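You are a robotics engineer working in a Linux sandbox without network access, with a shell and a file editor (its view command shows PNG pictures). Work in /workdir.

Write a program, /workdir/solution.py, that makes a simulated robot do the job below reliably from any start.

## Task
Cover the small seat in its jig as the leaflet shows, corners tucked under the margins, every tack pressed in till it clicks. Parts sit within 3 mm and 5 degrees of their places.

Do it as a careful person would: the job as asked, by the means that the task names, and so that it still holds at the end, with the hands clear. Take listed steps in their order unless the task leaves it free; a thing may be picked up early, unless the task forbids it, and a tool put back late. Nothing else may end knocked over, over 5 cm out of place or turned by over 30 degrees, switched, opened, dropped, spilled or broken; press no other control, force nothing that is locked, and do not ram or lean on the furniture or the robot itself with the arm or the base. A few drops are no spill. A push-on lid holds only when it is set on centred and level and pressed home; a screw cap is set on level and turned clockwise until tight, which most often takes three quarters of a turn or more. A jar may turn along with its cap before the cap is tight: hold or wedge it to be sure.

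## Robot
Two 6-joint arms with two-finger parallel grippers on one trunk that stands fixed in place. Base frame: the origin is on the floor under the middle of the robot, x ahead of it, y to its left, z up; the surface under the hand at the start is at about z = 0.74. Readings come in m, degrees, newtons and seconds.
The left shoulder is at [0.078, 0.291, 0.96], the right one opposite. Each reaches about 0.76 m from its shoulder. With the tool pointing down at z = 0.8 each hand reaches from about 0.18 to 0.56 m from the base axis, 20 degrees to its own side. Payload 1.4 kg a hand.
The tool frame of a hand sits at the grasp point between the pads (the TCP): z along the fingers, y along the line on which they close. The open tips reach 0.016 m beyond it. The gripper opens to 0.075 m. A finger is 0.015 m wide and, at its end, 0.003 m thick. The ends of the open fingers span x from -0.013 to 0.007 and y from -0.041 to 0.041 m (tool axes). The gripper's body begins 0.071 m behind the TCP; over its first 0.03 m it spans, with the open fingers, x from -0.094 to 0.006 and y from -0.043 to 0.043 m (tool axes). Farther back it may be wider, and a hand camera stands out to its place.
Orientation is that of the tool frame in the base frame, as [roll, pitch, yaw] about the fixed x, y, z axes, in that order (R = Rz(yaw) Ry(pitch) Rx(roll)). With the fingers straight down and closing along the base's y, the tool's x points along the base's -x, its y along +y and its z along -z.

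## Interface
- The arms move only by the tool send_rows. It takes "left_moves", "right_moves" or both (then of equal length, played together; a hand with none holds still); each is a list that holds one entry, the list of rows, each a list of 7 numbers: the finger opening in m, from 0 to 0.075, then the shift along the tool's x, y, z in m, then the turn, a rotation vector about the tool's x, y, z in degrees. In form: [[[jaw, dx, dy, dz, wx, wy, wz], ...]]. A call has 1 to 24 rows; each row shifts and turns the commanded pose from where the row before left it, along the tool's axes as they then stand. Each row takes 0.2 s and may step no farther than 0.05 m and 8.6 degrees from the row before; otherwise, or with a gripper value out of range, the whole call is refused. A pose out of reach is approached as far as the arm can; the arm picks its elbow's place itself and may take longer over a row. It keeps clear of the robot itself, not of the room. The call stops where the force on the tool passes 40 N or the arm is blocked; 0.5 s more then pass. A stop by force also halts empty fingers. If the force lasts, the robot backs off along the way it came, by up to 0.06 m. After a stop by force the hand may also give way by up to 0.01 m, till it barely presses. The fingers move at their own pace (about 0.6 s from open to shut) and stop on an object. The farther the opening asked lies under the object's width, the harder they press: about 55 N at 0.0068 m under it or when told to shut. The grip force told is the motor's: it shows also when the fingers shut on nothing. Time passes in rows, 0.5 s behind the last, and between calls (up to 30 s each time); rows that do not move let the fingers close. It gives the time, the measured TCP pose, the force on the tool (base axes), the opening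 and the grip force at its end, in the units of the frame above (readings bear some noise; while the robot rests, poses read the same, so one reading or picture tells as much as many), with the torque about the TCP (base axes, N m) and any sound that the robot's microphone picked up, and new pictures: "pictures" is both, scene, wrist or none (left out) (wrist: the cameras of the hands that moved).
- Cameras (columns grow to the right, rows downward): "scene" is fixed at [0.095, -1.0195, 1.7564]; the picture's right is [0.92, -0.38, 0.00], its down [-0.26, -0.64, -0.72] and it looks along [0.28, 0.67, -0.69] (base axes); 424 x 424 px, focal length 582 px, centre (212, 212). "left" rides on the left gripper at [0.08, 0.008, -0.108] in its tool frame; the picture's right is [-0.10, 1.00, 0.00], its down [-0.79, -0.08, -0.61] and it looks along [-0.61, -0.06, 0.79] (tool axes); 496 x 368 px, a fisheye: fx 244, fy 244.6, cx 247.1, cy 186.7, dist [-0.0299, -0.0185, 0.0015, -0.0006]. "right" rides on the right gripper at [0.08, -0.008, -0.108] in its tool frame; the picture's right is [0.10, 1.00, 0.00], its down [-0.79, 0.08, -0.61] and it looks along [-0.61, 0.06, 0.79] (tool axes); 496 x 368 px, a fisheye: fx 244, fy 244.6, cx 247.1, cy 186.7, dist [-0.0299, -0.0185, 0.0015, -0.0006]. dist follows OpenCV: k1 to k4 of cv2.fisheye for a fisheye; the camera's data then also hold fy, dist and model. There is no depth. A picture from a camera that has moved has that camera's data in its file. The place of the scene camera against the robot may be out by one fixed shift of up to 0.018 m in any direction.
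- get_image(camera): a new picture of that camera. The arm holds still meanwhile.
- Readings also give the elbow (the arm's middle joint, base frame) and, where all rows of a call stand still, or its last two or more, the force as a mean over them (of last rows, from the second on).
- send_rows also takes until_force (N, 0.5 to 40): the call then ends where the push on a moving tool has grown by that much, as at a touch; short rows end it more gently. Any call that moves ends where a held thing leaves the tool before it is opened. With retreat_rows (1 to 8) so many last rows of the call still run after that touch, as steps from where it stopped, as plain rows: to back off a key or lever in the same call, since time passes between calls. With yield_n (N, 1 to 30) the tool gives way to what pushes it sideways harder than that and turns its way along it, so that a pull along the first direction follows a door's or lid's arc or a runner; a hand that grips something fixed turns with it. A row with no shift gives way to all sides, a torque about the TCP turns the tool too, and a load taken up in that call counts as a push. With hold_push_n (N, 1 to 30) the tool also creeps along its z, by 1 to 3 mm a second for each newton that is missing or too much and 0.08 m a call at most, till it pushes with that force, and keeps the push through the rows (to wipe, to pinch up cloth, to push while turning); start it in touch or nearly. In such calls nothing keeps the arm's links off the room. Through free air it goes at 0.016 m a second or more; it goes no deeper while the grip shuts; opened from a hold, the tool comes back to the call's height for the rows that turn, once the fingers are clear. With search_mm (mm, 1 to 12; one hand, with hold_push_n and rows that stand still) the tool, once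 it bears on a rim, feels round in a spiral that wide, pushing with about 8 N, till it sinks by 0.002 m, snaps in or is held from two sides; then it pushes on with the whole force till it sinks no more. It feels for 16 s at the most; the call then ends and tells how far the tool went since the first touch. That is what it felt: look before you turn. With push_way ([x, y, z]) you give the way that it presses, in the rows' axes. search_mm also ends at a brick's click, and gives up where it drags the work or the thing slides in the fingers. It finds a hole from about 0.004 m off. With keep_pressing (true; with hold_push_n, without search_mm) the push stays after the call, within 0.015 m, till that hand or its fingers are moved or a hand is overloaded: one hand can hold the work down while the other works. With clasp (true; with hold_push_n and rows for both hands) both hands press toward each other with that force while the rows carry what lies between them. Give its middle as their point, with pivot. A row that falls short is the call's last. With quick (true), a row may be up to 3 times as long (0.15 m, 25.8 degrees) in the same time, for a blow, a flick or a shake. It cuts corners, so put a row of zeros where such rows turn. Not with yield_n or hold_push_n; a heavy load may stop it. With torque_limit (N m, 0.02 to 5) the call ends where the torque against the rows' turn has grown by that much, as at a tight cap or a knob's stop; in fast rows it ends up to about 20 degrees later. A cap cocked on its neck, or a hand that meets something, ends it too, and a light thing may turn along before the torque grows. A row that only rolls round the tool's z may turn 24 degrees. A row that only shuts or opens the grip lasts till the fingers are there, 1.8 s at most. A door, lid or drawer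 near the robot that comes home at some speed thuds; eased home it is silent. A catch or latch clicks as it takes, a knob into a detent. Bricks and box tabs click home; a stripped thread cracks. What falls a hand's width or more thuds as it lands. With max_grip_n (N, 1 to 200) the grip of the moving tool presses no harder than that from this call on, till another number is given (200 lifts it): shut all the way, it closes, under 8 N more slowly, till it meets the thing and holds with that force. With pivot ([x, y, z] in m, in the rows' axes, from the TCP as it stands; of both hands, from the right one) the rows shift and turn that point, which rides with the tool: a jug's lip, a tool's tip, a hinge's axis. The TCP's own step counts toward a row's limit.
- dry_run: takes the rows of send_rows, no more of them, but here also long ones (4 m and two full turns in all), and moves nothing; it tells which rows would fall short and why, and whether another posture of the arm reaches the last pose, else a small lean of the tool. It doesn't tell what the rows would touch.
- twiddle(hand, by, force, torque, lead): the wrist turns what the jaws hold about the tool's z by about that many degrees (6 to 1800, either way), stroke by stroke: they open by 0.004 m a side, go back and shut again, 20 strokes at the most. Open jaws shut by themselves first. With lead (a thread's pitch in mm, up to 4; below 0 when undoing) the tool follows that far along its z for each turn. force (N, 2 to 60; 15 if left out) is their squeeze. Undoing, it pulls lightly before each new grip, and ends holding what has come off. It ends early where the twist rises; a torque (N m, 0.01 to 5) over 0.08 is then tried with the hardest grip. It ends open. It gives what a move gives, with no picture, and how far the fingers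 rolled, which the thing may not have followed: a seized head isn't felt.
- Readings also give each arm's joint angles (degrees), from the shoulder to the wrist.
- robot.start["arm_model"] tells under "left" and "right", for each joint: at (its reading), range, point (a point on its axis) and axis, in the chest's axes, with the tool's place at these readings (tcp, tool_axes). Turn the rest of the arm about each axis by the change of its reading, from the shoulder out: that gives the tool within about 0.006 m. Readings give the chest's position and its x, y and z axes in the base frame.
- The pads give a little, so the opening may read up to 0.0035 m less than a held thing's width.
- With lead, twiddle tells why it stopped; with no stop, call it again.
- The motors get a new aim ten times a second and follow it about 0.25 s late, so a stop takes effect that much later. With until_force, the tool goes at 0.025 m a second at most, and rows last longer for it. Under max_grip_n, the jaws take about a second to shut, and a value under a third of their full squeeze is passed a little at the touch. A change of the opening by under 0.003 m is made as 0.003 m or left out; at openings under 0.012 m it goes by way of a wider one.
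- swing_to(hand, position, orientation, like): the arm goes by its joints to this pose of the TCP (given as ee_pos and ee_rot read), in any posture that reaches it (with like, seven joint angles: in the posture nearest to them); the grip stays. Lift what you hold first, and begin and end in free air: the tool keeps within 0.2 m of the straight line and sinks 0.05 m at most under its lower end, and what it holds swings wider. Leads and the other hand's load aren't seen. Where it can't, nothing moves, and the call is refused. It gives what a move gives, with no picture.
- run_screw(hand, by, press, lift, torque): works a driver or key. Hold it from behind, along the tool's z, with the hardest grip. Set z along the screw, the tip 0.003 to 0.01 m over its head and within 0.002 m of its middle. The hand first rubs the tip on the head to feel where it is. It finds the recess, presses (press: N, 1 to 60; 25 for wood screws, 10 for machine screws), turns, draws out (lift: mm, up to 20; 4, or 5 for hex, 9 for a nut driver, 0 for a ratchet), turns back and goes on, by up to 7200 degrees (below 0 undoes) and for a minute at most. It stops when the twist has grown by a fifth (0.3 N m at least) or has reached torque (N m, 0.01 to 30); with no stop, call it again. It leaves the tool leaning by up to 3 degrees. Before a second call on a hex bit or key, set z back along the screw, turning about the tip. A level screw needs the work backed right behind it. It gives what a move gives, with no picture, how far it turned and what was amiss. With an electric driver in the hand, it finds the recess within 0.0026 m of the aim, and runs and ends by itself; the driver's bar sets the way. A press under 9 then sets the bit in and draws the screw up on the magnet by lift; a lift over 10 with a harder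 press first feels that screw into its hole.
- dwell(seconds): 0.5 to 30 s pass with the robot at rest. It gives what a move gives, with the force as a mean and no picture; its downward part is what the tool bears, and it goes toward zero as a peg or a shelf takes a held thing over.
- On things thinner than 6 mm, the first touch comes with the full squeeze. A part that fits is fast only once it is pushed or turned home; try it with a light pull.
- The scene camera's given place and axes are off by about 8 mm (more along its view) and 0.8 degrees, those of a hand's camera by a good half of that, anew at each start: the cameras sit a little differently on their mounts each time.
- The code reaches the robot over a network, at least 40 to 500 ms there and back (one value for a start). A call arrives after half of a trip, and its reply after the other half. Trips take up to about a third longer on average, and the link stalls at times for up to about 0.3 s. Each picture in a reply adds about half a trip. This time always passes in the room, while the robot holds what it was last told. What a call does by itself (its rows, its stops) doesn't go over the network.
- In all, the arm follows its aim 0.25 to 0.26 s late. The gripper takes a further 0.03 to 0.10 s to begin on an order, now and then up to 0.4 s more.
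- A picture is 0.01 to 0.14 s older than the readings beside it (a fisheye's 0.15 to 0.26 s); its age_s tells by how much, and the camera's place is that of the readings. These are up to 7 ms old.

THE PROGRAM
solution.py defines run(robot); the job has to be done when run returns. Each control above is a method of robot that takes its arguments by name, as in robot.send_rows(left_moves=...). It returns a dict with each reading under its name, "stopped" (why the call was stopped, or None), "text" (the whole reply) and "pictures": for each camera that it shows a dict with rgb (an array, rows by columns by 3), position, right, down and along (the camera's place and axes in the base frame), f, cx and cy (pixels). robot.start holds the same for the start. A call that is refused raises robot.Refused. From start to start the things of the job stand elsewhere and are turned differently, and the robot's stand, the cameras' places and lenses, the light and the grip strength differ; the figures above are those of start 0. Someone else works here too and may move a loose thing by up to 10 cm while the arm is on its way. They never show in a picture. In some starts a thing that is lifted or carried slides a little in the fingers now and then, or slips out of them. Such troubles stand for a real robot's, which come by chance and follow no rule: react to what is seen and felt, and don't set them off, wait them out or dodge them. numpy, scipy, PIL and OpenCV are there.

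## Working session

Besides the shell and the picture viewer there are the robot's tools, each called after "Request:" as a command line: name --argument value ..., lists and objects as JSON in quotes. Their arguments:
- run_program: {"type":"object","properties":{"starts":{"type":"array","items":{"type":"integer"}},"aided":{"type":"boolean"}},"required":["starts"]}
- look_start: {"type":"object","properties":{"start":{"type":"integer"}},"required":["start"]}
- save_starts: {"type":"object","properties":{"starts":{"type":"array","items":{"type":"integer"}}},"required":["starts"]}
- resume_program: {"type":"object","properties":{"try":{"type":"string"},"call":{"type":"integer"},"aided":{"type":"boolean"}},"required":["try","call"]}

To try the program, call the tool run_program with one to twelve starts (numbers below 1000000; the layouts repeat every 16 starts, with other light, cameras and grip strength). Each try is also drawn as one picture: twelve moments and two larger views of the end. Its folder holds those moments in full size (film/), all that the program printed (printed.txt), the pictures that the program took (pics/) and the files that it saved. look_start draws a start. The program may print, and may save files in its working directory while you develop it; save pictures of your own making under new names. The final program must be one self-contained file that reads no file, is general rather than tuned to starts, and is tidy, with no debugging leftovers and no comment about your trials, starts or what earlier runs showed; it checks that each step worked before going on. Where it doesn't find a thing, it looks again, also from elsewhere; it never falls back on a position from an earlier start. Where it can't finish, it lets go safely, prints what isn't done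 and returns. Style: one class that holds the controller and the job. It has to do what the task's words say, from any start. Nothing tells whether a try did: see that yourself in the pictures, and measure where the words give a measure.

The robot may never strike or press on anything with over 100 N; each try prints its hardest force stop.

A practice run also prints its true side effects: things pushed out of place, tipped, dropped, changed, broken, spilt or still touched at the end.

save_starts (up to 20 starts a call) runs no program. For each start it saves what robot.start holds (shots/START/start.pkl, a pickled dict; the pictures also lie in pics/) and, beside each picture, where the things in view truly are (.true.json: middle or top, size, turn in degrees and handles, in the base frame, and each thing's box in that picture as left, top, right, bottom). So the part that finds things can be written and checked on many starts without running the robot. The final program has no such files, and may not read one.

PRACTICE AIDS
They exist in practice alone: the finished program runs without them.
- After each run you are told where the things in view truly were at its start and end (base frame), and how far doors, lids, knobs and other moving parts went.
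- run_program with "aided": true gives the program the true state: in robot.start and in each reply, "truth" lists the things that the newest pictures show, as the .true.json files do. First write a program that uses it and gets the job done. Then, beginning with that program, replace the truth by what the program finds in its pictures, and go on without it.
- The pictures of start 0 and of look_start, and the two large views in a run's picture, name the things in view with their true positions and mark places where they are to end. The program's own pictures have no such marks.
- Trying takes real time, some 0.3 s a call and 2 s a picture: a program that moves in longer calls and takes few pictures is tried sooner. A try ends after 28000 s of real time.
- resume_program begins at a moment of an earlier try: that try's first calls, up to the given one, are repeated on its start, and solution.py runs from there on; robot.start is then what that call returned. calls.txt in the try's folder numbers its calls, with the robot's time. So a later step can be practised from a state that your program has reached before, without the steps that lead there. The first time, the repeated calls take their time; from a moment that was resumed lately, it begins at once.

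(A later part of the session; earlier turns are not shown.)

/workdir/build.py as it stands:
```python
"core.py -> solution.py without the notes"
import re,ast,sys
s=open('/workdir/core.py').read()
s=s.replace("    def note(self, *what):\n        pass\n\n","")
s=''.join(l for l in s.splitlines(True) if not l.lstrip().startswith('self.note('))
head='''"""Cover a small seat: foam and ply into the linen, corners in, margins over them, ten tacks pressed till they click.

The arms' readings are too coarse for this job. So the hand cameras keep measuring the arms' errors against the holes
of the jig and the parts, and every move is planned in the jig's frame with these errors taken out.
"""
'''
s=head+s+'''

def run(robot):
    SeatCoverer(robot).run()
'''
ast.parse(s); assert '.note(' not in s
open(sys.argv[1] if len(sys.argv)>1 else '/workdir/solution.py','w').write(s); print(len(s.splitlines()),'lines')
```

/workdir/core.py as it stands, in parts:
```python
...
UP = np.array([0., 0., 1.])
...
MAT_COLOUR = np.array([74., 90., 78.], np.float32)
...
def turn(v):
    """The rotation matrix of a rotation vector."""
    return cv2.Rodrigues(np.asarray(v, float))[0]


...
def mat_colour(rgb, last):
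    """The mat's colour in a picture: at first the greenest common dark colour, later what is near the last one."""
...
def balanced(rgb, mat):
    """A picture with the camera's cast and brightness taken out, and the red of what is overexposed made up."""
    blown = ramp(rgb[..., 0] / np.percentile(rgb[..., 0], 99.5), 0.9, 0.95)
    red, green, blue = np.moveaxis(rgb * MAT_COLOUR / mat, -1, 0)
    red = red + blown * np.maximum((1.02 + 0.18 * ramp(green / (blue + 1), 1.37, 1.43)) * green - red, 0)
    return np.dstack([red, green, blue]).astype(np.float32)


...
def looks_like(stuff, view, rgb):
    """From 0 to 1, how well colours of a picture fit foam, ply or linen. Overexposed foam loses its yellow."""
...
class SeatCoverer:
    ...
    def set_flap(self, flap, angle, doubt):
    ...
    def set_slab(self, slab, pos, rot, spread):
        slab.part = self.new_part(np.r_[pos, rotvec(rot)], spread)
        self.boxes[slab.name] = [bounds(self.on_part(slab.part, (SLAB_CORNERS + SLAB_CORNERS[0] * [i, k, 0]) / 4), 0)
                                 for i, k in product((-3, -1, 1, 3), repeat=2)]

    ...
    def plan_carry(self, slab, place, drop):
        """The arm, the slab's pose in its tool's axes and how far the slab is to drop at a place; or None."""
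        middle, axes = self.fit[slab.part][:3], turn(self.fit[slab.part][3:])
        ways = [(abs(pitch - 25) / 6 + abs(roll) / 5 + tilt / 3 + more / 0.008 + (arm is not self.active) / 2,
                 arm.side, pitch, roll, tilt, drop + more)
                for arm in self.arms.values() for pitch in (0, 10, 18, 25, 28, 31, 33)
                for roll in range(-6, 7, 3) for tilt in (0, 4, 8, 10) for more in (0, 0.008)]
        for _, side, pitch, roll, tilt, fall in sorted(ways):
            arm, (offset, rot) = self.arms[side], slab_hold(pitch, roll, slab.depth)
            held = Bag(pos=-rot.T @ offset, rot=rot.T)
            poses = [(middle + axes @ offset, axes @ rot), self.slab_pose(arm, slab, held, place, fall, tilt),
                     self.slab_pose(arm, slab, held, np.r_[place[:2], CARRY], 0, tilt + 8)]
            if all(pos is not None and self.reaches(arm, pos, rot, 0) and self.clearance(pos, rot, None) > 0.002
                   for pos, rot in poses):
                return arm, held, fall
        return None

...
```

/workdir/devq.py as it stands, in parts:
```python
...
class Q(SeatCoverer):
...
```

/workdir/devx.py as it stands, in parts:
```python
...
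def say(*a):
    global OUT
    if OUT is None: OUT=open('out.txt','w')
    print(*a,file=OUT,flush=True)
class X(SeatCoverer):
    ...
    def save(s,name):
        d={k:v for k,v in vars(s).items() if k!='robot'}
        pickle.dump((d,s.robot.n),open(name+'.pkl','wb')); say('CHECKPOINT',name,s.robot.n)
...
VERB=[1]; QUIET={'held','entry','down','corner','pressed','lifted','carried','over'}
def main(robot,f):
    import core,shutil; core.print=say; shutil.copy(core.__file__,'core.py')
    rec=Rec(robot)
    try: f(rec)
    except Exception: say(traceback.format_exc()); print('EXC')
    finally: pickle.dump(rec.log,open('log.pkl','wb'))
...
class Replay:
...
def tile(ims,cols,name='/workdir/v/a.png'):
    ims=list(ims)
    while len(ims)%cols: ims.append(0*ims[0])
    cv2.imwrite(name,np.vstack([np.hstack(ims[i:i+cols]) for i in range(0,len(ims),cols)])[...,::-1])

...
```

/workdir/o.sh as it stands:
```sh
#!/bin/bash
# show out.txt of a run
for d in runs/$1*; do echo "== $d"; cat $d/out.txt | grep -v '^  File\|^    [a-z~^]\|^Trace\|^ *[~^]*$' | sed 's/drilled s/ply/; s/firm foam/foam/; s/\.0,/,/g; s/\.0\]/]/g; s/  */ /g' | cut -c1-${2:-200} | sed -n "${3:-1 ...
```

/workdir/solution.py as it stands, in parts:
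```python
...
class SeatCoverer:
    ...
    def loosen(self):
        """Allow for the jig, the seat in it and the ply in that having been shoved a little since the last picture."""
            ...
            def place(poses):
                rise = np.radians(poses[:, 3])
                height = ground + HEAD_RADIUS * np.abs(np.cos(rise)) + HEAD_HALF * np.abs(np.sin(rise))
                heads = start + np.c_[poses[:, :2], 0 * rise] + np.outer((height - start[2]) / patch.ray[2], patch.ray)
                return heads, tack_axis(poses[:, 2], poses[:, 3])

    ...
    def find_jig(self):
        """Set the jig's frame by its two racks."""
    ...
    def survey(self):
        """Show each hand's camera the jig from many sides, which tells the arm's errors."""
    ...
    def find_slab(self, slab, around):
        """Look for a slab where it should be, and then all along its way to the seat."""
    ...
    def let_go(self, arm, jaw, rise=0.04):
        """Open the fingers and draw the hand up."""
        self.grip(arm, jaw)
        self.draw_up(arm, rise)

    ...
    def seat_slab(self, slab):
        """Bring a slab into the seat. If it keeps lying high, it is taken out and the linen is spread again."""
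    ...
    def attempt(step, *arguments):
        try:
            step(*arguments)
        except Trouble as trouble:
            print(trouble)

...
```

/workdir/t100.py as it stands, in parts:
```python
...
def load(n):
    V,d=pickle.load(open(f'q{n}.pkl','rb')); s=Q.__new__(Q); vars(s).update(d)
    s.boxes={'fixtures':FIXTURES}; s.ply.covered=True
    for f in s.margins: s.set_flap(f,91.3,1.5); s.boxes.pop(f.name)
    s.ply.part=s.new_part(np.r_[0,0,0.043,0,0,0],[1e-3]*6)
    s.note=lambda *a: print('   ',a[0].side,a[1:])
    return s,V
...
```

```bash
cd /workdir && python - <<'E'
s=open('core.py').read()
a="for arm in self.arms.values() for pitch in (0, 10, 18, 25, 28, 31, 33)\n                for roll in range(-6, 7, 3) for tilt in (0, 4, 8, 10) for more in (0, 0.008)]"
assert a in s
s=s.replace(a,"for arm in self.arms.values() for pitch in (0, 10, 18, 25, 28, 31, 33, 37, 41, 46)\n                for roll in range(-6, 7, 3) for tilt in (0, 4, 8, 10) for more in (0, 0.008)]")
open('core.py','w').write(s)
E
cat > t104.py <<'E'
from devq import *
import time
s=Q.__new__(Q); vars(s).update(pickle.load(open('q305.pkl','rb')))
for f in s.corners+s.margins: s.set_flap(f,-47,9)
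for dx in (0,0.012):
  s.origin=s.origin+[dx,0,0]
  for slab,floor in ((s.foam,0.004),(s.ply,0.034)):
    s.floor=floor
    for name,pos,lean in (('flat',(0.003,0,0),(0,0)),('front high',(-0.002,0,0.5),(0,1)),('back high',(0.005,0,0.5),(0,-1)),('left high',(0,0.005,0.5),(1,0)),('right high',(0,-0.005,0.5),(-1,0)),('on top',(0.02,0.02,1),(0,0)),('on flaps',(0.03,0,1.5),(0,0)),('front on flap',(-0.03,0,0.8),(0,1.6))):
        h=0.046-floor; p=np.r_[pos[:2],slab.seated+pos[2]*h]; rot=turn(np.r_[np.array(lean)*[h/0.235,h/0.182],0])
        s.set_slab(slab,p,rot,[1e-3]*6); t=time.process_time()
        plan=s.plan_carry(slab,floor*UP,slab.drop); via=''
        if plan is None: plan=s.plan_carry(slab,slab.halfway,0.002); via='halfway'
        print(dx,slab.name,name,plan and (plan[0].side,np.degrees(np.arcsin(plan[1].rot[2,:2])).round(),plan[2],via),round(time.process_time()-t,1))
    s.boxes.pop(slab.name)
E
python t104.py
```

```text
0 foam flat ('right', array([28.,  0.]), 0.016, '') 0.0
0 foam front high ('right', array([33.,  3.]), 0.016, '') 0.1
0 foam back high ('right', array([28.,  0.]), 0.016, '') 0.0
0 foam left high ('right', array([28.,  0.]), 0.016, '') 0.0
0 foam right high ('right', array([28.,  0.]), 0.016, '') 0.0
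0 foam on top ('right', array([31.,  0.]), 0.016, '') 0.0
0 foam on flaps ('right', array([31.,  0.]), 0.016, '') 0.0
0 foam front on flap ('right', array([37.,  0.]), 0.016, '') 0.1
0 ply flat ('right', array([25.,  0.]), 0.0, '') 0.0
0 ply front high ('right', array([25.,  0.]), 0.0, '') 0.0
0 ply back high ('right', array([25.,  0.]), 0.0, '') 0.0
0 ply left high ('right', array([25.,  0.]), 0.0, '') 0.0
0 ply right high ('right', array([25.,  0.]), 0.0, '') 0.0
0 ply on top ('right', array([31.,  0.]), 0.0, '') 0.1
0 ply on flaps ('right', array([31.,  0.]), 0.0, '') 0.0
0 ply front on flap ('right', array([25.,  0.]), 0.0, '') 0.0
0.012 foam flat ('right', array([31.,  0.]), 0.016, '') 0.1
0.012 foam front high ('right', array([37.,  2.]), 0.016, '') 0.1
0.012 foam back high ('right', array([31.,  0.]), 0.016, '') 0.1
0.012 foam left high ('right', array([31.,  0.]), 0.016, '') 0.1
0.012 foam right high ('right', array([31.,  0.]), 0.016, '') 0.1
0.012 foam on top ('right', array([33.,  0.]), 0.016, '') 0.1
0.012 foam on flaps ('right', array([33.,  3.]), 0.016, '') 0.1
0.012 foam front on flap ('right', array([41.,  0.]), 0.016, '') 0.1
0.012 ply flat ('right', array([28.,  0.]), 0.0, '') 0.0
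0.012 ply front high ('right', array([28.,  0.]), 0.0, '') 0.0
0.012 ply back high ('right', array([28.,  0.]), 0.0, '') 0.0
0.012 ply left high ('right', array([28.,  0.]), 0.0, '') 0.0
0.012 ply right high ('right', array([28.,  0.]), 0.0, '') 0.0
0.012 ply on top ('right', array([33.,  0.]), 0.0, '') 0.1
0.012 ply on flaps ('right', array([33.,  0.]), 0.0, '') 0.1
0.012 ply front on flap ('right', array([28.,  0.]), 0.0, '') 0.0
```

```bash
cd /workdir && cat > dev_hang.py <<'E'
import sys; sys.path.insert(0,'/workdir')
from devx import *
class Y(X):
    def carry_slab(s,slab,place,drop):
        if abs(place[1])<0.05 and s.bad[slab.name]:
            off=s.bad[slab.name].pop(0); say('OFF',off); place=place+off
        X.carry_slab(s,slab,place,drop)
def job(r):
    s=Y(r); VERB[0]=0; QUIET.discard('held'); QUIET.add('held')
    s.bad={'foam':[np.array([-0.009,0,0])],'ply':[np.array([-0.007,0,0])]}
    s.find_jig(); s.survey()
    s.seat_slab(s.foam); s.foam.part=None; s.seat_slab(s.ply)
    s.save('seated')
def run(robot): main(robot,job)
E
cp dev_hang.py solution.py
```

```text
(no output)
```

Request:
run_program --starts '[305,301,145,173]' --aided true

```text
start 305: the program ran to its end; ended at 224 s after 94 calls; force stops 0; side effects: none; picture: runs/068_start305/film.png
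truly, at the start (base frame, m): firm foam slab middle [0.585, 0.275, 0.775], turned -90.0 degrees; drilled seat ply middle [0.585, -0.335, 0.765], turned -90.0 degrees; press tack middle [0.398, 0.15, 0.76], turned 53.0 degrees; press tack middle [0.336, 0.083, 0.748], turned -107.0 degrees; press tack middle [0.372, 0.002, 0.76], turned 58.0 degrees; press tack middle [0.365, 0.331, 0.76], turned 5.0 degrees; press tack middle [0.419, 0.411, 0.76], turned -2.0 degrees; press tack middle [0.423, -0.077, 0.76], turned -34.0 degrees; press tack middle [0.341, -0.42, 0.748], turned 100.0 degrees; press tack middle [0.376, -0.367, 0.76], turned 12.0 degrees; press tack middle [0.427, -0.175, 0.76], turned -54.0 degrees; press tack middle [0.452, -0.334, 0.76], turned -99.0 degrees; front left linen corner middle [0.468, 0.087, 0.811], turned to -35.1 degrees (shut -60.0, open 93.0); front linen margin middle [0.454, -0.03, 0.812], turned to -35.1 degrees (shut -60.0, open 93.0); left linen margin middle [0.56, 0.101, 0.812], turned to -35.1 degrees (shut -60.0, open 93.0); covering jig middle [0.53, -0.03, 0.753], turned -90.0 degrees
truly, at the end (base frame, m): firm foam slab middle [0.559, -0.03, 0.771], turned -90.0 degrees; drilled seat ply middle [0.558, -0.031, 0.79], turned -90.0 degrees; press tack middle [0.398, 0.15, 0.76], turned 53.0 degrees; press tack middle [0.336, 0.083, 0.748], turned -107.0 degrees; press tack middle [0.372, 0.002, 0.76], turned 58.0 degrees; press tack middle [0.365, 0.331, 0.76], turned 5.0 degrees; press tack middle [0.419, 0.411, 0.76], turned 5.0 degrees; press tack middle [0.423, -0.077, 0.76], turned -34.0 degrees; front linen margin middle [0.447, -0.03, 0.807], turned to -60.0 degrees (shut -60.0, open 93.0); sewn linen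 cover middle [0.558, -0.03, 0.774], turned -90.0 degrees; covering jig middle [0.53, -0.03, 0.753], turned -90.0 degrees; right linen margin middle [0.558, -0.161, 0.812], turned to -35.3 degrees (shut -60.0, open 93.0); front right linen corner middle [0.465, -0.148, 0.81], turned to -41.2 degrees (shut -60.0, open 93.0); back linen margin middle [0.665, -0.03, 0.812], turned to -37.2 degrees (shut -60.0, open 93.0); left linen margin middle [0.559, 0.102, 0.812], turned to -35.9 degrees (shut -60.0, open 93.0); front left linen corner middle [0.465, 0.089, 0.81], turned to -42.0 degrees (shut -60.0, open 93.0)
truly, parts that move: front left linen corner turns from -60 (shut) to 93 (open) degrees: -35.1 at the start, -42 to -35.1 on the way, -42 at the end; front linen margin turns from -60 (shut) to 93 (open) degrees: -35.1 at the start, -60 to -35.1 on the way, -60 at the end; left linen margin turns from -60 (shut) to 93 (open) degrees: -35.1 at the start, -35.9 to -35.1 on the way, -35.9 at the end; front right linen corner turns from -60 (shut) to 93 (open) degrees: -35.1 at the start, -41.2 to -35.1 on the way, -41.2 at the end; right linen margin turns from -60 (shut) to 93 (open) degrees: -35.1 at the start, -35.3 to -35.1 on the way, -35.3 at the end; yellow air stapler magazine slide slides from 0 (shut) to 110 (open) mm: 0 at the start, 0 to 0 on the way, 0 at the end; back right linen corner turns from -60 (shut) to 93 (open) degrees: -35.1 at the start, -36.6 to -35.1 on the way, -36.6 at the end; back left linen corner turns from -60 (shut) to 93 (open) degrees: -35.1 at the start, -35.2 to -35.1 on the way, -35.2 at the end

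start 301: the program ran to its end; ended at 219 s after 85 calls; force stops 0; side effects: none; picture: runs/068_start301/film.png
truly, at the start (base frame, m): firm foam slab middle [0.585, 0.275, 0.775], turned -90.0 degrees; drilled seat ply middle [0.585, -0.335, 0.765], turned -90.0 degrees; press tack middle [0.409, 0.028, 0.76], turned 159.0 degrees; press tack middle [0.467, 0.282, 0.76], turned 145.0 degrees; press tack middle [0.421, 0.435, 0.748], turned 74.0 degrees; press tack middle [0.358, 0.176, 0.76], turned -89.0 degrees; press tack middle [0.444, 0.226, 0.76], turned 97.0 degrees; press tack middle [0.453, -0.399, 0.76], turned 176.0 degrees; press tack middle [0.385, -0.387, 0.76], turned -63.0 degrees; press tack middle [0.458, -0.35, 0.76], turned 173.0 degrees; press tack middle [0.373, -0.353, 0.76], turned 66.0 degrees; press tack middle [0.368, -0.301, 0.76], turned 77.0 degrees; front left linen corner middle [0.468, 0.087, 0.811], turned to -35.1 degrees (shut -60.0, open 93.0); front linen margin middle [0.454, -0.03, 0.812], turned to -35.1 degrees (shut -60.0, open 93.0); left linen margin middle [0.56, 0.101, 0.812], turned to -35.1 degrees (shut -60.0, open 93.0); front right linen corner middle [0.468, -0.147, 0.811], turned to -35.1 degrees (shut -60.0, open 93.0)
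truly, at the end (base frame, m): firm foam slab middle [0.559, -0.029, 0.771], turned -90.0 degrees; drilled seat ply middle [0.558, -0.03, 0.79], turned -90.0 degrees; press tack middle [0.407, 0.025, 0.76], turned -114.0 degrees; press tack middle [0.465, 0.279, 0.76], turned -129.0 degrees; press tack middle [0.421, 0.435, 0.748], turned 74.0 degrees; press tack middle [0.362, 0.176, 0.76], turned -2.0 degrees; press tack middle [0.447, 0.226, 0.76], turned 10.0 degrees; press tack middle [0.453, -0.403, 0.76], turned -97.0 degrees; press tack middle [0.388, -0.386, 0.76], turned 24.0 degrees; press tack middle [0.458, -0.353, 0.76], turned -100.0 degrees; press tack middle [0.376, -0.354, 0.76], turned -20.0 degrees; press tack middle [0.371, -0.302, 0.76], turned -9.0 degrees; front linen margin middle [0.447, -0.03, 0.807], turned to -60.0 degrees (shut -60.0, open 93.0); sewn linen cover middle [0.558, -0.03, 0.774], turned -90.0 degrees; covering jig middle [0.53, -0.03, 0.753], turned -90.0 degrees; front right linen corner middle [0.465, -0.148, 0.81], turned to -39.1 degrees (shut -60.0, open 93.0)
truly, parts that move: front left linen corner turns from -60 (shut) to 93 (open) degrees: -35.1 at the start, -35.1 to -35.1 on the way, -35.1 at the end; front linen margin turns from -60 (shut) to 93 (open) degrees: -35.1 at the start, -60 to -35.1 on the way, -60 at the end; left linen margin turns from -60 (shut) to 93 (open) degrees: -35.1 at the start, -35.8 to -35.1 on the way, -35.8 at the end; front right linen corner turns from -60 (shut) to 93 (open) degrees: -35.1 at the start, -39.1 to -35.1 on the way, -39.1 at the end; right linen margin turns from -60 (shut) to 93 (open) degrees: -35.1 at the start, -35.4 to -35.1 on the way, -35.4 at the end; yellow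 air stapler magazine slide slides from 0 (shut) to 110 (open) mm: 0 at the start, 0 to 0 on the way, 0 at the end; back right linen corner turns from -60 (shut) to 93 (open) degrees: -35.1 at the start, -35.7 to -35.1 on the way, -35.7 at the end; back left linen corner turns from -60 (shut) to 93 (open) degrees: -35.1 at the start, -35.1 to -35.1 on the way, -35.1 at the end

start 145: the program ran to its end; ended at 196 s after 88 calls; force stops 0; side effects: none; picture: runs/068_start145/film.png
truly, at the start (base frame, m): firm foam slab middle [0.585, 0.275, 0.775], turned -90.0 degrees; drilled seat ply middle [0.585, -0.335, 0.765], turned -90.0 degrees; press tack middle [0.398, 0.15, 0.76], turned 53.0 degrees; press tack middle [0.336, 0.083, 0.748], turned -107.0 degrees; press tack middle [0.372, 0.002, 0.76], turned 58.0 degrees; press tack middle [0.365, 0.331, 0.76], turned 5.0 degrees; press tack middle [0.419, 0.411, 0.76], turned -2.0 degrees; press tack middle [0.423, -0.077, 0.76], turned -34.0 degrees; press tack middle [0.341, -0.42, 0.748], turned 100.0 degrees; press tack middle [0.377, -0.367, 0.76], turned 12.0 degrees; press tack middle [0.428, -0.175, 0.76], turned -54.0 degrees; press tack middle [0.452, -0.334, 0.76], turned -99.0 degrees; front linen margin middle [0.454, -0.03, 0.812], turned to -35.1 degrees (shut -60.0, open 93.0); front right linen corner middle [0.468, -0.147, 0.811], turned to -35.1 degrees (shut -60.0, open 93.0); front left linen corner middle [0.468, 0.087, 0.811], turned to -35.1 degrees (shut -60.0, open 93.0); left linen margin middle [0.56, 0.101, 0.812], turned to -35.1 degrees (shut -60.0, open 93.0)
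truly, at the end (base frame, m): firm foam slab middle [0.559, -0.028, 0.771], turned -90.0 degrees; drilled seat ply middle [0.558, -0.029, 0.79], turned -90.0 degrees; press tack middle [0.398, 0.15, 0.76], turned 53.0 degrees; press tack middle [0.336, 0.083, 0.748], turned -107.0 degrees; press tack middle [0.372, 0.002, 0.76], turned 58.0 degrees; press tack middle [0.365, 0.331, 0.76], turned 5.0 degrees; press tack middle [0.419, 0.411, 0.76], turned 5.0 degrees; press tack middle [0.423, -0.077, 0.76], turned -34.0 degrees; press tack middle [0.341, -0.42, 0.748], turned 100.0 degrees; press tack middle [0.377, -0.367, 0.76], turned 12.0 degrees; press tack middle [0.428, -0.175, 0.76], turned -54.0 degrees; press tack middle [0.452, -0.334, 0.76], turned -99.0 degrees; front linen margin middle [0.448, -0.03, 0.807], turned to -60.0 degrees (shut -60.0, open 93.0); sewn linen cover middle [0.559, -0.029, 0.774], turned -90.0 degrees; covering jig middle [0.53, -0.03, 0.753], turned -90.0 degrees; right linen margin middle [0.56, -0.161, 0.812], turned to -35.9 degrees (shut -60.0, open 93.0)
truly, parts that move: front linen margin turns from -60 (shut) to 93 (open) degrees: -35.1 at the start, -60 to -35.1 on the way, -60 at the end; front right linen corner turns from -60 (shut) to 93 (open) degrees: -35.1 at the start, -38.6 to -35.1 on the way, -38.6 at the end; front left linen corner turns from -60 (shut) to 93 (open) degrees: -35.1 at the start, -35.2 to -35.1 on the way, -35.2 at the end; left linen margin turns from -60 (shut) to 93 (open) degrees: -35.1 at the start, -40 to -35.1 on the way, -40 at the end; back left linen corner turns from -60 (shut) to 93 (open) degrees: -35.1 at the start, -35.2 to -35.1 on the way, -35.2 at the end; yellow air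 stapler magazine slide slides from 0 (shut) to 110 (open) mm: 0 at the start, 0 to 0 on the way, 0 at the end; right linen margin turns from -60 (shut) to 93 (open) degrees: -35.1 at the start, -35.9 to -35.1 on the way, -35.9 at the end; back right linen corner turns from -60 (shut) to 93 (open) degrees: -35.1 at the start, -36.7 to -35.1 on the way, -36.7 at the end

start 173: the program ran to its end; ended at 191 s after 90 calls; force stops 0; side effects: none; picture: runs/068_start173/film.png
truly, at the start (base frame, m): firm foam slab middle [0.585, 0.275, 0.775], turned -90.0 degrees; drilled seat ply middle [0.585, -0.335, 0.765], turned -90.0 degrees; press tack middle [0.409, 0.028, 0.76], turned 159.0 degrees; press tack middle [0.467, 0.282, 0.76], turned 145.0 degrees; press tack middle [0.421, 0.435, 0.748], turned 75.0 degrees; press tack middle [0.358, 0.176, 0.76], turned -89.0 degrees; press tack middle [0.444, 0.226, 0.76], turned 97.0 degrees; press tack middle [0.453, -0.399, 0.76], turned 176.0 degrees; press tack middle [0.385, -0.387, 0.76], turned -62.0 degrees; press tack middle [0.458, -0.35, 0.76], turned 173.0 degrees; press tack middle [0.373, -0.353, 0.76], turned 66.0 degrees; press tack middle [0.368, -0.301, 0.76], turned 77.0 degrees; front left linen corner middle [0.468, 0.087, 0.811], turned to -35.1 degrees (shut -60.0, open 93.0); front linen margin middle [0.454, -0.03, 0.812], turned to -35.1 degrees (shut -60.0, open 93.0); front right linen corner middle [0.468, -0.147, 0.811], turned to -35.1 degrees (shut -60.0, open 93.0); left linen margin middle [0.56, 0.101, 0.812], turned to -35.1 degrees (shut -60.0, open 93.0)
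truly, at the end (base frame, m): firm foam slab middle [0.559, -0.029, 0.771], turned -90.0 degrees; drilled seat ply middle [0.558, -0.03, 0.79], turned -90.0 degrees; press tack middle [0.41, 0.032, 0.76], turned 73.0 degrees; press tack middle [0.469, 0.285, 0.76], turned 58.0 degrees; press tack middle [0.421, 0.435, 0.748], turned 75.0 degrees; press tack middle [0.362, 0.176, 0.76], turned -2.0 degrees; press tack middle [0.447, 0.226, 0.76], turned 10.0 degrees; press tack middle [0.453, -0.396, 0.76], turned 89.0 degrees; press tack middle [0.388, -0.386, 0.76], turned 24.0 degrees; press tack middle [0.458, -0.346, 0.76], turned 87.0 degrees; press tack middle [0.376, -0.354, 0.76], turned -20.0 degrees; press tack middle [0.371, -0.302, 0.76], turned -9.0 degrees; front linen margin middle [0.447, -0.03, 0.807], turned to -60.0 degrees (shut -60.0, open 93.0); sewn linen cover middle [0.559, -0.03, 0.774], turned -90.0 degrees; covering jig middle [0.53, -0.03, 0.753], turned -90.0 degrees; front right linen corner middle [0.466, -0.147, 0.811], turned to -35.5 degrees (shut -60.0, open 93.0)
truly, parts that move: front left linen corner turns from -60 (shut) to 93 (open) degrees: -35.1 at the start, -38.7 to -35.1 on the way, -38.7 at the end; front linen margin turns from -60 (shut) to 93 (open) degrees: -35.1 at the start, -60 to -35.1 on the way, -60 at the end; front right linen corner turns from -60 (shut) to 93 (open) degrees: -35.1 at the start, -35.5 to -35.1 on the way, -35.5 at the end; left linen margin turns from -60 (shut) to 93 (open) degrees: -35.1 at the start, -35.3 to -35.1 on the way, -35.3 at the end; back left linen corner turns from -60 (shut) to 93 (open) degrees: -35.1 at the start, -36.2 to -35.1 on the way, -36.2 at the end; yellow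 air stapler magazine slide slides from 0 (shut) to 110 (open) mm: 0 at the start, 0 to 0 on the way, 0 at the end; right linen margin turns from -60 (shut) to 93 (open) degrees: -35.1 at the start, -35.5 to -35.1 on the way, -35.5 at the end; back right linen corner turns from -60 (shut) to 93 (open) degrees: -35.1 at the start, -36.1 to -35.1 on the way, -36.1 at the end
```

```bash
cd /workdir && python build.py && ./o.sh 067 230
```

```text
2020 lines
== runs/067*cat: 'runs/067*/out.txt': No such file or directory
```

```bash
cd /workdir && ./o.sh 068 190 | grep -v 'truth\|CHECK'
```

```text
== runs/068_start145
#44 l found [ 0.0246 0.3054 0.038 -0.0001 0. -0.0038] t 92 p [-30 42 145] w 0.075
OFF [-0.009 0. 0. ]
#44 l plan left [31. 0.] 0.016 [-0.009 0. 0.004] t 92 p [-30 42 145] w 0.075
 !58 thud None []
#67 r found [ 0.0008 0.0015 0.0331 -0.0001 -0. 0.0036] t 148 p [-37 -10 134] w 0.075
#67 r found [ 0.0251 -0.3052 0.0171 -0.0015 0.0009 -0.0011] t 148 p [-37 -10 134] w 0.075
OFF [-0.007 0. 0. ]
#67 r plan right [25. 0.] 0.0 [-0.007 0. 0.034] t 148 p [-37 -10 134] w 0.075
#88 r found [-0.0011 -0.0002 0.0434 -0.0037 0.0025 0.001 ] t 196 p [-32 -8 147] w 0.075
== runs/068_start173
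#43 l found [ 0.0251 0.3051 0.0379 -0. 0. -0.0018] t 86 p [-29 40 142] w 0.0749
OFF [-0.009 0. 0. ]
#43 l plan left [33. 0.] 0.016 [-0.009 0. 0.004] t 86 p [-29 40 142] w 0.0749
 !57 thud None []
#65 r found [ 0.0002 0.0006 0.0334 -0.0002 0. 0.0001] t 137 p [-40 -11 134] w 0.0749
#65 r found [ 0.0251 -0.3051 0.017 -0.0012 0.0017 -0.0003] t 137 p [-40 -11 134] w 0.0749
OFF [-0.007 0. 0. ]
#65 r plan right [25. 0.] 0.0 [-0.007 0. 0.034] t 137 p [-40 -11 134] w 0.0749
#90 r found [-0.0015 -0.0013 0.0434 -0.0017 0.0038 0.0023] t 191 p [-37 -9 140] w 0.0749
== runs/068_start301
#42 l found [ 0.0252 0.3052 0.0379 0.0001 -0. -0.0044] t 105 p [-32 41 141] w 0.075
OFF [-0.009 0. 0. ]
#42 l plan left [33. 0.] 0.016 [-0.009 0. 0.004] t 105 p [-32 41 141] w 0.075
 !57 thud None []
#63 r found [-0. 0.0002 0.0328 -0.0002 0. -0.0018] t 162 p [-37 -10 133] w 0.075
#63 r found [ 0.0252 -0.3051 0.017 -0.0005 0.0012 -0.0001] t 162 p [-37 -10 133] w 0.075
OFF [-0.007 0. 0. ]
#63 r plan right [25. 0.] 0.0 [-0.007 0. 0.034] t 162 p [-37 -10 133] w 0.075
 !79 thud None []
#85 r found [-0.0009 -0.0001 0.0437 -0.0024 0.0012 -0.0022] t 219 p [-35 -7 151] w 0.0747
== runs/068_start305
#44 l found [ 0.025 0.3052 0.038 -0. -0. 0.0005] t 99 p [-31 40 141] w 0.075
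OFF [-0.009 0. 0. ]
#44 l plan left [31. 0.] 0.016 [-0.009 0. 0.004] t 99 p [-31 40 141] w 0.075
 !58 thud None []
#66 r found [-0. 0.0004 0.0333 -0.0003 0. -0.0017] t 156 p [-39 -10 134] w 0.075
#66 r found [ 0.025 -0.3052 0.017 -0.0009 0.0017 -0.0006] t 156 p [-39 -10 134] w 0.075
OFF [-0.007 0. 0. ]
#66 r plan right [25. 0.] 0.0 [-0.007 0. 0.034] t 156 p [-39 -10 134] w 0.075
#94 r found [-0.0018 -0.0011 0.0434 -0.0001 0.0019 0.0006] t 224 p [-32 -8 148] w 0.0747
```

```bash
cd /workdir && cat > dev_hang.py <<'E'
import sys; sys.path.insert(0,'/workdir')
from devx import *
class Y(X):
    def carry_slab(s,slab,place,drop):
        X.carry_slab(s,slab,place+s.off,drop); s.off=0
def job(r):
    s=Y(r); VERB[0]=0; QUIET.discard('held'); QUIET.discard('down'); QUIET.discard('entry'); s.off=0
    s.find_jig(); s.survey()
    s.seat_slab(s.foam)
    for off in (0,0,-0.02):
        say('FORCED',off); s.floor=0.004; s.off=np.array([off,0,0]); p=s.fit[s.foam.part]; s.set_slab(s.foam,p[:3],turn(p[3:]),[0.001]*3+[0.003]*3)
        s.attempt(s.carry_slab,s.foam,s.floor*UP,s.foam.drop); s.foam.part=None; s.let_go(s.active,0.053); s.loosen()
        s.find_slab(s.foam,np.array([0,0,0.034])); s.seat_slab(s.foam)
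def run(robot): main(robot,job)
E
cp dev_hang.py solution.py
```

```text
(no output)
```

Request:
run_program --starts '[305,173]' --aided true

```text
start 305: the program ran to its end; ended at 402 s after 165 calls; force stops 0; side effects: none; picture: runs/069_start305/film.png
truly, at the start (base frame, m): firm foam slab middle [0.585, 0.275, 0.775], turned -90.0 degrees; drilled seat ply middle [0.585, -0.335, 0.765], turned -90.0 degrees; press tack middle [0.398, 0.15, 0.76], turned 53.0 degrees; press tack middle [0.336, 0.083, 0.748], turned -107.0 degrees; press tack middle [0.372, 0.002, 0.76], turned 58.0 degrees; press tack middle [0.365, 0.331, 0.76], turned 5.0 degrees; press tack middle [0.419, 0.411, 0.76], turned -2.0 degrees; press tack middle [0.423, -0.077, 0.76], turned -34.0 degrees; press tack middle [0.341, -0.42, 0.748], turned 100.0 degrees; press tack middle [0.376, -0.367, 0.76], turned 12.0 degrees; press tack middle [0.427, -0.175, 0.76], turned -54.0 degrees; press tack middle [0.452, -0.334, 0.76], turned -99.0 degrees; front left linen corner middle [0.468, 0.087, 0.811], turned to -35.1 degrees (shut -60.0, open 93.0); front linen margin middle [0.454, -0.03, 0.812], turned to -35.1 degrees (shut -60.0, open 93.0); left linen margin middle [0.56, 0.101, 0.812], turned to -35.1 degrees (shut -60.0, open 93.0); covering jig middle [0.53, -0.03, 0.753], turned -90.0 degrees
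truly, at the end (base frame, m): firm foam slab middle [0.557, -0.029, 0.771], turned -90.0 degrees; drilled seat ply middle [0.585, -0.335, 0.765], turned -90.0 degrees; press tack middle [0.398, 0.15, 0.76], turned 53.0 degrees; press tack middle [0.336, 0.083, 0.748], turned -107.0 degrees; press tack middle [0.372, 0.002, 0.76], turned 58.0 degrees; press tack middle [0.365, 0.331, 0.76], turned 5.0 degrees; press tack middle [0.419, 0.411, 0.76], turned 5.0 degrees; press tack middle [0.423, -0.077, 0.76], turned -34.0 degrees; front linen margin middle [0.447, -0.029, 0.807], turned to -60.0 degrees (shut -60.0, open 93.0); sewn linen cover middle [0.559, -0.029, 0.774], turned -90.0 degrees; covering jig middle [0.53, -0.03, 0.753], turned -90.0 degrees; right linen margin middle [0.559, -0.16, 0.812], turned to -36.4 degrees (shut -60.0, open 93.0); front right linen corner middle [0.463, -0.149, 0.807], turned to -54.7 degrees (shut -60.0, open 93.0); back linen margin middle [0.666, -0.029, 0.812], turned to -38.7 degrees (shut -60.0, open 93.0); left linen margin middle [0.559, 0.103, 0.811], turned to -38.6 degrees (shut -60.0, open 93.0); front left linen corner middle [0.462, 0.092, 0.805], turned to -60.0 degrees (shut -60.0, open 93.0)
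truly, parts that move: front left linen corner turns from -60 (shut) to 93 (open) degrees: -35.1 at the start, -60 to -35.1 on the way, -60 at the end; front linen margin turns from -60 (shut) to 93 (open) degrees: -35.1 at the start, -60 to -35.1 on the way, -60 at the end; left linen margin turns from -60 (shut) to 93 (open) degrees: -35.1 at the start, -38.6 to -35.1 on the way, -38.6 at the end; front right linen corner turns from -60 (shut) to 93 (open) degrees: -35.1 at the start, -54.7 to -35.1 on the way, -54.7 at the end; right linen margin turns from -60 (shut) to 93 (open) degrees: -35.1 at the start, -36.4 to -35.1 on the way, -36.4 at the end; yellow air stapler magazine slide slides from 0 (shut) to 110 (open) mm: 0 at the start, 0 to 0 on the way, 0 at the end; back right linen corner turns from -60 (shut) to 93 (open) degrees: -35.1 at the start, -37.9 to -35.1 on the way, -37.7 at the end; back left linen corner turns from -60 (shut) to 93 (open) degrees: -35.1 at the start, -37.4 to -35.1 on the way, -37.4 at the end

start 173: the program ran to its end; ended at 295 s after 148 calls; force stops 0; side effects: none; picture: runs/069_start173/film.png
truly, at the start (base frame, m): firm foam slab middle [0.585, 0.275, 0.775], turned -90.0 degrees; drilled seat ply middle [0.585, -0.335, 0.765], turned -90.0 degrees; press tack middle [0.409, 0.028, 0.76], turned 159.0 degrees; press tack middle [0.467, 0.282, 0.76], turned 145.0 degrees; press tack middle [0.421, 0.435, 0.748], turned 75.0 degrees; press tack middle [0.358, 0.176, 0.76], turned -89.0 degrees; press tack middle [0.444, 0.226, 0.76], turned 97.0 degrees; press tack middle [0.453, -0.399, 0.76], turned 176.0 degrees; press tack middle [0.385, -0.387, 0.76], turned -62.0 degrees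; press tack middle [0.458, -0.35, 0.76], turned 173.0 degrees; press tack middle [0.373, -0.353, 0.76], turned 66.0 degrees; press tack middle [0.368, -0.301, 0.76], turned 77.0 degrees; front left linen corner middle [0.468, 0.087, 0.811], turned to -35.1 degrees (shut -60.0, open 93.0); front linen margin middle [0.454, -0.03, 0.812], turned to -35.1 degrees (shut -60.0, open 93.0); front right linen corner middle [0.468, -0.147, 0.811], turned to -35.1 degrees (shut -60.0, open 93.0); left linen margin middle [0.56, 0.101, 0.812], turned to -35.1 degrees (shut -60.0, open 93.0)
truly, at the end (base frame, m): firm foam slab middle [0.558, -0.029, 0.771], turned -90.0 degrees; drilled seat ply middle [0.585, -0.335, 0.765], turned -90.0 degrees; press tack middle [0.41, 0.032, 0.76], turned 73.0 degrees; press tack middle [0.469, 0.285, 0.76], turned 58.0 degrees; press tack middle [0.421, 0.435, 0.748], turned 75.0 degrees; press tack middle [0.362, 0.176, 0.76], turned -2.0 degrees; press tack middle [0.447, 0.226, 0.76], turned 10.0 degrees; press tack middle [0.453, -0.396, 0.76], turned 89.0 degrees; press tack middle [0.388, -0.386, 0.76], turned 24.0 degrees; press tack middle [0.458, -0.346, 0.76], turned 87.0 degrees; press tack middle [0.376, -0.354, 0.76], turned -20.0 degrees; press tack middle [0.371, -0.302, 0.76], turned -9.0 degrees; front linen margin middle [0.447, -0.028, 0.807], turned to -60.0 degrees (shut -60.0, open 93.0); sewn linen cover middle [0.559, -0.029, 0.774], turned -90.0 degrees; covering jig middle [0.53, -0.03, 0.753], turned -90.0 degrees; front right linen corner middle [0.463, -0.149, 0.805], turned to -59.9 degrees (shut -60.0, open 93.0)
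truly, parts that move: front left linen corner turns from -60 (shut) to 93 (open) degrees: -35.1 at the start, -60 to -35.1 on the way, -60 at the end; front linen margin turns from -60 (shut) to 93 (open) degrees: -35.1 at the start, -60 to -35.1 on the way, -60 at the end; front right linen corner turns from -60 (shut) to 93 (open) degrees: -35.1 at the start, -60 to -35.1 on the way, -59.9 at the end; left linen margin turns from -60 (shut) to 93 (open) degrees: -35.1 at the start, -36.6 to -35 on the way, -36.6 at the end; back left linen corner turns from -60 (shut) to 93 (open) degrees: -35.1 at the start, -35.1 to -35.1 on the way, -35.1 at the end; yellow air stapler magazine slide slides from 0 (shut) to 110 (open) mm: 0 at the start, 0 to 0 on the way, 0 at the end; right linen margin turns from -60 (shut) to 93 (open) degrees: -35.1 at the start, -37.3 to -35.1 on the way, -37.3 at the end; back right linen corner turns from -60 (shut) to 93 (open) degrees: -35.1 at the start, -35.1 to -35.1 on the way, -35.1 at the end
```

```bash
cd /workdir && python build.py && r=$(ls runs | tail -1 | cut -c1-3) && ./o.sh $r 170 | grep -v 'CHECK' | sed "s/, ('ply[^)]*)//"
```

```text
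2020 lines
== runs/069_start173
#43 l found [ 0.0251 0.3052 0.0379 0. -0. -0.0016] t 86 p [-30 41 142] w 0.0749
 truth [('foam', [25, 305, 23], -90, 0)] {}
#43 l plan left [33. -2.5157] 0.016 [0. 0. 0.004] t 86 p [-30 41 142] w 0.0749
#51 l held None t 103 p [ 18 305 125] w 0.0254
#54 l held [ 2.6 1. 118.9] [ 0.3 -8.1 -0.6] t 108 p [ -8 1 134] w 0.0234
#56 l held [ -2.5 -1.9 123.6] [ -0.6 -10.2 0.2] t 111 p [-15 1 142] w 0.0234
#58 l entry [-0.0158 0.0025 0.1153] t 117 p [-16 2 117] w 0.0222
 !59 thud, thud None []
#59 l down t 121 p [-6 1 74] w 0.023
#65 r found [-0.0004 0.0002 0.0336 -0.0001 0. -0.0048] t 136 p [-38 -8 134] w 0.0749
 truth [('foam', [-1, 0, 19], -90, 0)] {'front margin': -60.0}
FORCED 0
#65 r plan right [25. 0.] 0.016 [0. 0. 0.004] t 136 p [-38 -8 134] w 0.0749
#73 r held [ -2.8 0.3 130.2] [ 0.1 -1.1 -0.4] t 152 p [ -7 0 133] w 0.03
#75 r held [ -4. -0.3 118.6] [-0.3 0.5 0. ] t 154 p [ -8 -1 121] w 0.03
#77 r held [ -0.4 0.6 117.7] [-0. -0.3 0.4] t 157 p [ -4 0 120] w 0.03
#80 r entry [-0.004 -0.0003 0.086 ] t 165 p [-4 -1 85] w 0.03
#81 r down t 170 p [-4 -1 52] w 0.0277
#85 r found [ 0.001 -0.0003 0.0334 0.0009 0. 0.0019] t 174 p [-33 -9 128] w 0.0749
 truth [('foam', [2, 0, 19], -90, 0)] {'front margin': -60.0}
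FORCED 0
#85 r plan right [25. 0.] 0.016 [0. 0. 0.004] t 174 p [-33 -9 128] w 0.0749
#94 r held [ -2.3 -0.8 128.7] [-0. -0.6 0.1] t 193 p [ -6 -1 130] w 0.0304
#96 r held [ -3.4 -1.4 122. ] [-0.4 0. 0.3] t 195 p [ -7 -2 123] w 0.0304
#98 r held [ -1.3 -0. 114. ] [ 0.3 -0.4 0.7] t 198 p [ -6 0 115] w 0.0304
#102 r entry [-0.0042 -0.0001 0.0855] t 209 p [-4 0 85] w 0.0304
#103 r down t 213 p [-4 -1 50] w 0.0289
#107 r found [ 0.0016 0.0023 0.0331 0.0002 -0. -0.0048] t 218 p [-33 -8 128] w 0.0749
 truth [('foam', [2, 3, 19], -90, 0)] {'front margin': -60, 'front right corner': -36.2}
FORCED -0.02
#107 r plan right [25. 0.] 0.016 [-0.02 0. 0.004] t 218 p [-33 -8 128] w 0.0749
#117 r held [ -1. 1.6 130.2] [ 0.4 -1.3 -0.1] t 239 p [ -5 2 133] w 0.0296
#120 r held [-23.1 -4.1 118.8] [-0.1 0.3 0.1] t 242 p [-27 -4 121] w 0.0296
 !121 None stopped in row 9 (right hand): the held thing left the tool; the commanded pose is now the measured []
the foam has left the fingers
#124 r found [-0.0057 0.0017 0.0585 -0.004 0.2792 -0.0248] t 248 p [-33 -5 127] w 0.0749
 truth [('foam', [-9, 2, 44], -91, 16)] {'front margin': -60, 'right margin': -36.2}
#124 r plan right [33. 2.5157] 0.016 [-0.02 0. 0.004] t 248 p [-33 -5 127] w 0.0749
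 !127 thud None []
 !129 thud None []
#132 r held [-28.1 -0.2 118.3] [ 0.8 8.8 -0. ] t 266 p [-30 -1 123] w 0.0285
#134 r held [-43.1 -0.7 130.1] [-0.1 -0.1 -0.3] t 269 p [-46 -1 134] w 0.0285
#137 r held [-23.5 0.7 125. ] [ 0.1 -0.6 0.6] t 272 p [-27 0 129] w 0.0285
#139 r held [-20.3 0.5 115.4] [-0.1 0.2 0.2] t 275 p [-24 0 120] w 0.0285
#143 r entry [-0.0232 -0.0009 0.0882] t 285 p [-22 -2 89] w 0.0277
#144 r down t 290 p [-11 2 61] w 0.0285
#148 r found [-0.0021 -0.0003 0.0339 0.0001 0. -0.0001] t 295 p [-44 -5 125] w 0.0749
 truth [('foam', [-2, 1, 19], -90, 0)] {'front margin': -60, 'front right corner': -59.9}
== runs/069_start305
#44 l found [ 0.0249 0.3052 0.038 -0.0001 -0. 0.0003] t 99 p [-30 40 142] w 0.075
 truth [('foam', [25, 305, 23], -90, 0)] {}
#44 l plan left [31. 0.] 0.016 [0. 0. 0.004] t 99 p [-30 40 142] w 0.075
#51 l held [ 18.9 305.8 122.1] [-0. 1.1 -0.3] t 116 p [ 16 306 121] w 0.0318
#53 l held [ -4.4 1.3 139.7] [ 0.1 -6.5 -0.2] t 120 p [ -7 2 139] w 0.0315
#55 l held [ -3.6 0.6 121.2] [ 0.4 -6. 0.2] t 124 p [ -6 0 120] w 0.0315
#58 l entry [-0.0047 -0. 0.0894] t 133 p [-5 0 88] w 0.0315
#59 l down t 138 p [-5 -1 48] w 0.0302
#65 r found [ 0.0029 -0.0001 0.0333 -0.0004 0. 0.0004] t 153 p [-35 -10 134] w 0.075
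 truth [('foam', [3, -1, 19], -90, 0)] {}
#65 r plan right [25. 0.] 0.016 [0. 0. 0.004] t 153 p [-35 -10 134] w 0.075
#74 r held [ 4.4 -1.8 110.6] [-0.9 -0.2 0.3] t 176 p [-14 -3 128] w 0.0238
#76 r held [ -1.7 0. 120.5] [ 1. -3.4 0.9] t 180 p [-26 -3 147] w 0.0213
#78 r held [ -2.7 -1.8 126.8] [ 0.2 -3.8 0.8] t 182 p [-28 -4 154] w 0.021
#80 r held [ -0.4 1. 124.1] [ 0.1 -2.6 0.2] t 186 p [-25 -1 152] w 0.021
#83 r entry [-0.023 -0.002 0.113] t 195 p [-23 -2 112] w 0.021
 !84 thud None []
#84 r down t 200 p [-17 0 84] w 0.0215
#88 r found [ 0.0007 0. 0.0552 -0.0011 0.2443 -0.0148] t 206 p [-45 -8 127] w 0.0745
 truth [('foam', [-3, 0, 41], -91, 14)] {'front margin': -60, 'back margin': -37.4}
#89 l plan left [46. 0.] 0.002 [0.007 0.272 0.008] t 212 p [-284 558 247] w 0.0532
the foam isn't where it was; looking again
#98 r found [0.0023 0.0003 0.0534 0.0182 0.2443 0.008 ] t 236 p [-29 -8 159] w 0.0745
 truth [('foam', [-3, 0, 41], -91, 14)] {'front margin': -60, 'back margin': -37.4}
#99 l plan left [46. 0.] 0.002 [0.007 0.272 0.008] t 243 p [-283 559 247] w 0.054
the fingers don't get hold of the foam; looking again
#115 r found [-0.0009 -0.0001 0.0335 0.0001 0. 0.0013] t 288 p [-27 -9 157] w 0.0745
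 truth [('foam', [-1, 0, 19], -90, 0)] {'front margin': -60, 'back margin': -37.3}
FORCED 0
#115 r plan right [25. 0.] 0.016 [0. 0. 0.004] t 288 p [-27 -9 157] w 0.0745
#124 r held [ 5.3 -2. 126.9] [ 0. 0.2 -0.7] t 310 p [-12 -3 130] w 0.03
#126 r held [ -2.2 -4. 118.3] [-0.4 1.1 -0.3] t 312 p [-20 -5 121] w 0.03
#128 r held [ -0.1 1.9 122.6] [ 0.7 -0.3 -0.1] t 315 p [-17 1 125] w 0.03
#129 r entry [-0.017 -0.0006 0.0866] t 319 p [-17 0 86] w 0.03
#130 r down t 324 p [-11 2 57] w 0.0275
#134 r found [-0.0006 0.0015 0.0337 0. -0. -0.0019] t 330 p [-29 -8 132] w 0.075
 truth [('foam', [-2, 3, 19], -90, 0)] {'front margin': -60, 'back margin': -37.5, 'left margin': -38.1, 'front left corner': -50.0}
FORCED 0
#134 r plan right [25. 0.] 0.016 [0. 0. 0.004] t 330 p [-29 -8 132] w 0.075
#142 r held [ -0.6 -0.9 125.1] [-0.3 0.3 -0.6] t 348 p [-18 -2 127] w 0.0305
#144 r held [ -1.7 -1.4 125.1] [-0.1 -1. -0.5] t 351 p [-19 -2 127] w 0.0305
#146 r held [ -2.1 1.1 120.8] [ 0.1 -0.3 0.3] t 354 p [-18 0 123] w 0.0305
#148 r entry [-0.0166 -0.0008 0.0861] t 360 p [-16 -1 86] w 0.0302
 !149 thud stopped in row 18 (right hand): the held thing left the tool; the commanded pose is now the measured []
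#149 r down t 366 p [-14 -2 56] w 0.0
#153 r found [ 0.0004 -0.0002 0.0339 0.0002 -0. -0.0043] t 372 p [-32 -4 129] w 0.075
 truth [('foam', [-1, 1, 19], -90, 0)] {'front margin': -60, 'front right corner': -49.5, 'back margin': -38.8, 'left margin': -38.1, 'fr
FORCED -0.02
#153 r plan right [25. 0.] 0.016 [-0.02 0. 0.004] t 372 p [-32 -4 129] w 0.075
 !162 None stopped in row 7 (right hand): the held thing left the tool; the commanded pose is now the measured []
the foam has left the fingers
#165 r found [-0.0018 -0. 0.0338 0.0004 0. 0.0036] t 401 p [-32 -6 129] w 0.0745
 truth [('foam', [-3, 1, 19], -90, 0)] {'front margin': -60, 'right margin': -36.4, 'front right corner': -54.7, 'back margin': -38.7, 'l
```

```bash
cd /workdir && cat > t105.py <<'E'
from devx import *
import core,glob
# collect the held-slab pictures of aided runs, with the true pose
out=[]
class Z(X):
    def see_held_slab(s,arm,slab,held):
        s.cur=(slab,held); X.see_held_slab(s,arm,slab,held)
run=sys.argv[1]
L=Replay(run).log
s=X.__new__(X)
for i,(name,k,r) in enumerate(L):
    for side,p in (r.get('pictures') or {}).items():
        if i and side!='scene' and 0.016<r[side+'_width']<0.04 and r[side+'_grip_force']>3:
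            print(i,side,os.path.basename(p['file']),r[side+'_width'],[(t['name'][:9],t['centre'],t['tilt']) for t in r['truth'] if 'foam' in t['name']])
E
python t105.py 069_start305 | head -12; python - <<'E'
import sys; sys.path.insert(0,'/workdir')
from devx import *
R=Replay('069_start305'); ims=[]
for i in (55,74,80,124,128):
    for side,p in R.log[i][2]['pictures'].items():
        rgb=cv2.imread(p['file'])[...,::-1].astype(np.float32)
        mat=mat_colour(R.start['pictures'][side]['rgb'].astype(np.float32),MAT_COLOUR)
        for j in range(1,i+1):
            q=(R.log[j][2].get('pictures') or {}).get(side)
            if q: mat=mat_colour(cv2.imread(q['file'])[...,::-1].astype(np.float32),mat)
        v=Bag(rgb=balanced(rgb,mat)); v.brightest=np.percentile(v.rgb[...,1],99.5)
        st=looks_like('foam',v,cv2.GaussianBlur(v.rgb,(0,0),0.7))
        print(i,mat,v.rgb[25,250].round(),v.rgb[15,200].round(),v.rgb[100,150].round())
        ims.append(cv2.resize(np.vstack([v.rgb.clip(0,255)[:260],255*np.dstack([st]*3)[:260]]).astype(np.uint8),None,fx=0.6,fy=0.6))
tile(ims,5)
E
```

```text
51 left 068_left.png 0.0318 [('firm foam', [0.581, 0.276, 0.857], 1)]
53 left 071_left.png 0.0315 [('firm foam', [0.558, -0.03, 0.876], 6)]
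55 left 074_left.png 0.0315 [('firm foam', [0.559, -0.031, 0.857], 5)]
74 right 099_right.png 0.0238 [('firm foam', [0.551, -0.033, 0.86], 2)]
76 right 101_right.png 0.0213 [('firm foam', [0.541, -0.032, 0.879], 5)]
78 right 103_right.png 0.021 [('firm foam', [0.54, -0.035, 0.885], 5)]
80 right 106_right.png 0.021 [('firm foam', [0.541, -0.031, 0.884], 4)]
124 right 159_right.png 0.03 [('firm foam', [0.553, -0.033, 0.864], 0)]
126 right 161_right.png 0.03 [('firm foam', [0.545, -0.035, 0.856], 1)]
128 right 163_right.png 0.03 [('firm foam', [0.548, -0.027, 0.86], 1)]
142 right 179_right.png 0.0305 [('firm foam', [0.547, -0.03, 0.862], 0)]
144 right 181_right.png 0.0305 [('firm foam', [0.546, -0.03, 0.862], 2)]
55 [67.9781 83.2083 69.5123] [78. 72. 48.] [67. 63. 42.] [101.  95.  66.]
74 [ 92.3441 115.039   99.0268] [140. 135.  99.] [83. 79. 54.] [62. 57. 38.]
80 [ 99.0446 121.5495 104.048 ] [118. 115.  83.] [70. 68. 47.] [61. 58. 39.]
124 [100.1156 124.1629 106.4261] [80. 76. 52.] [52. 49. 32.] [58. 54. 35.]
128 [100.1156 124.1629 106.4261] [116. 112.  81.] [46. 43. 28.] [55. 51. 34.]
```

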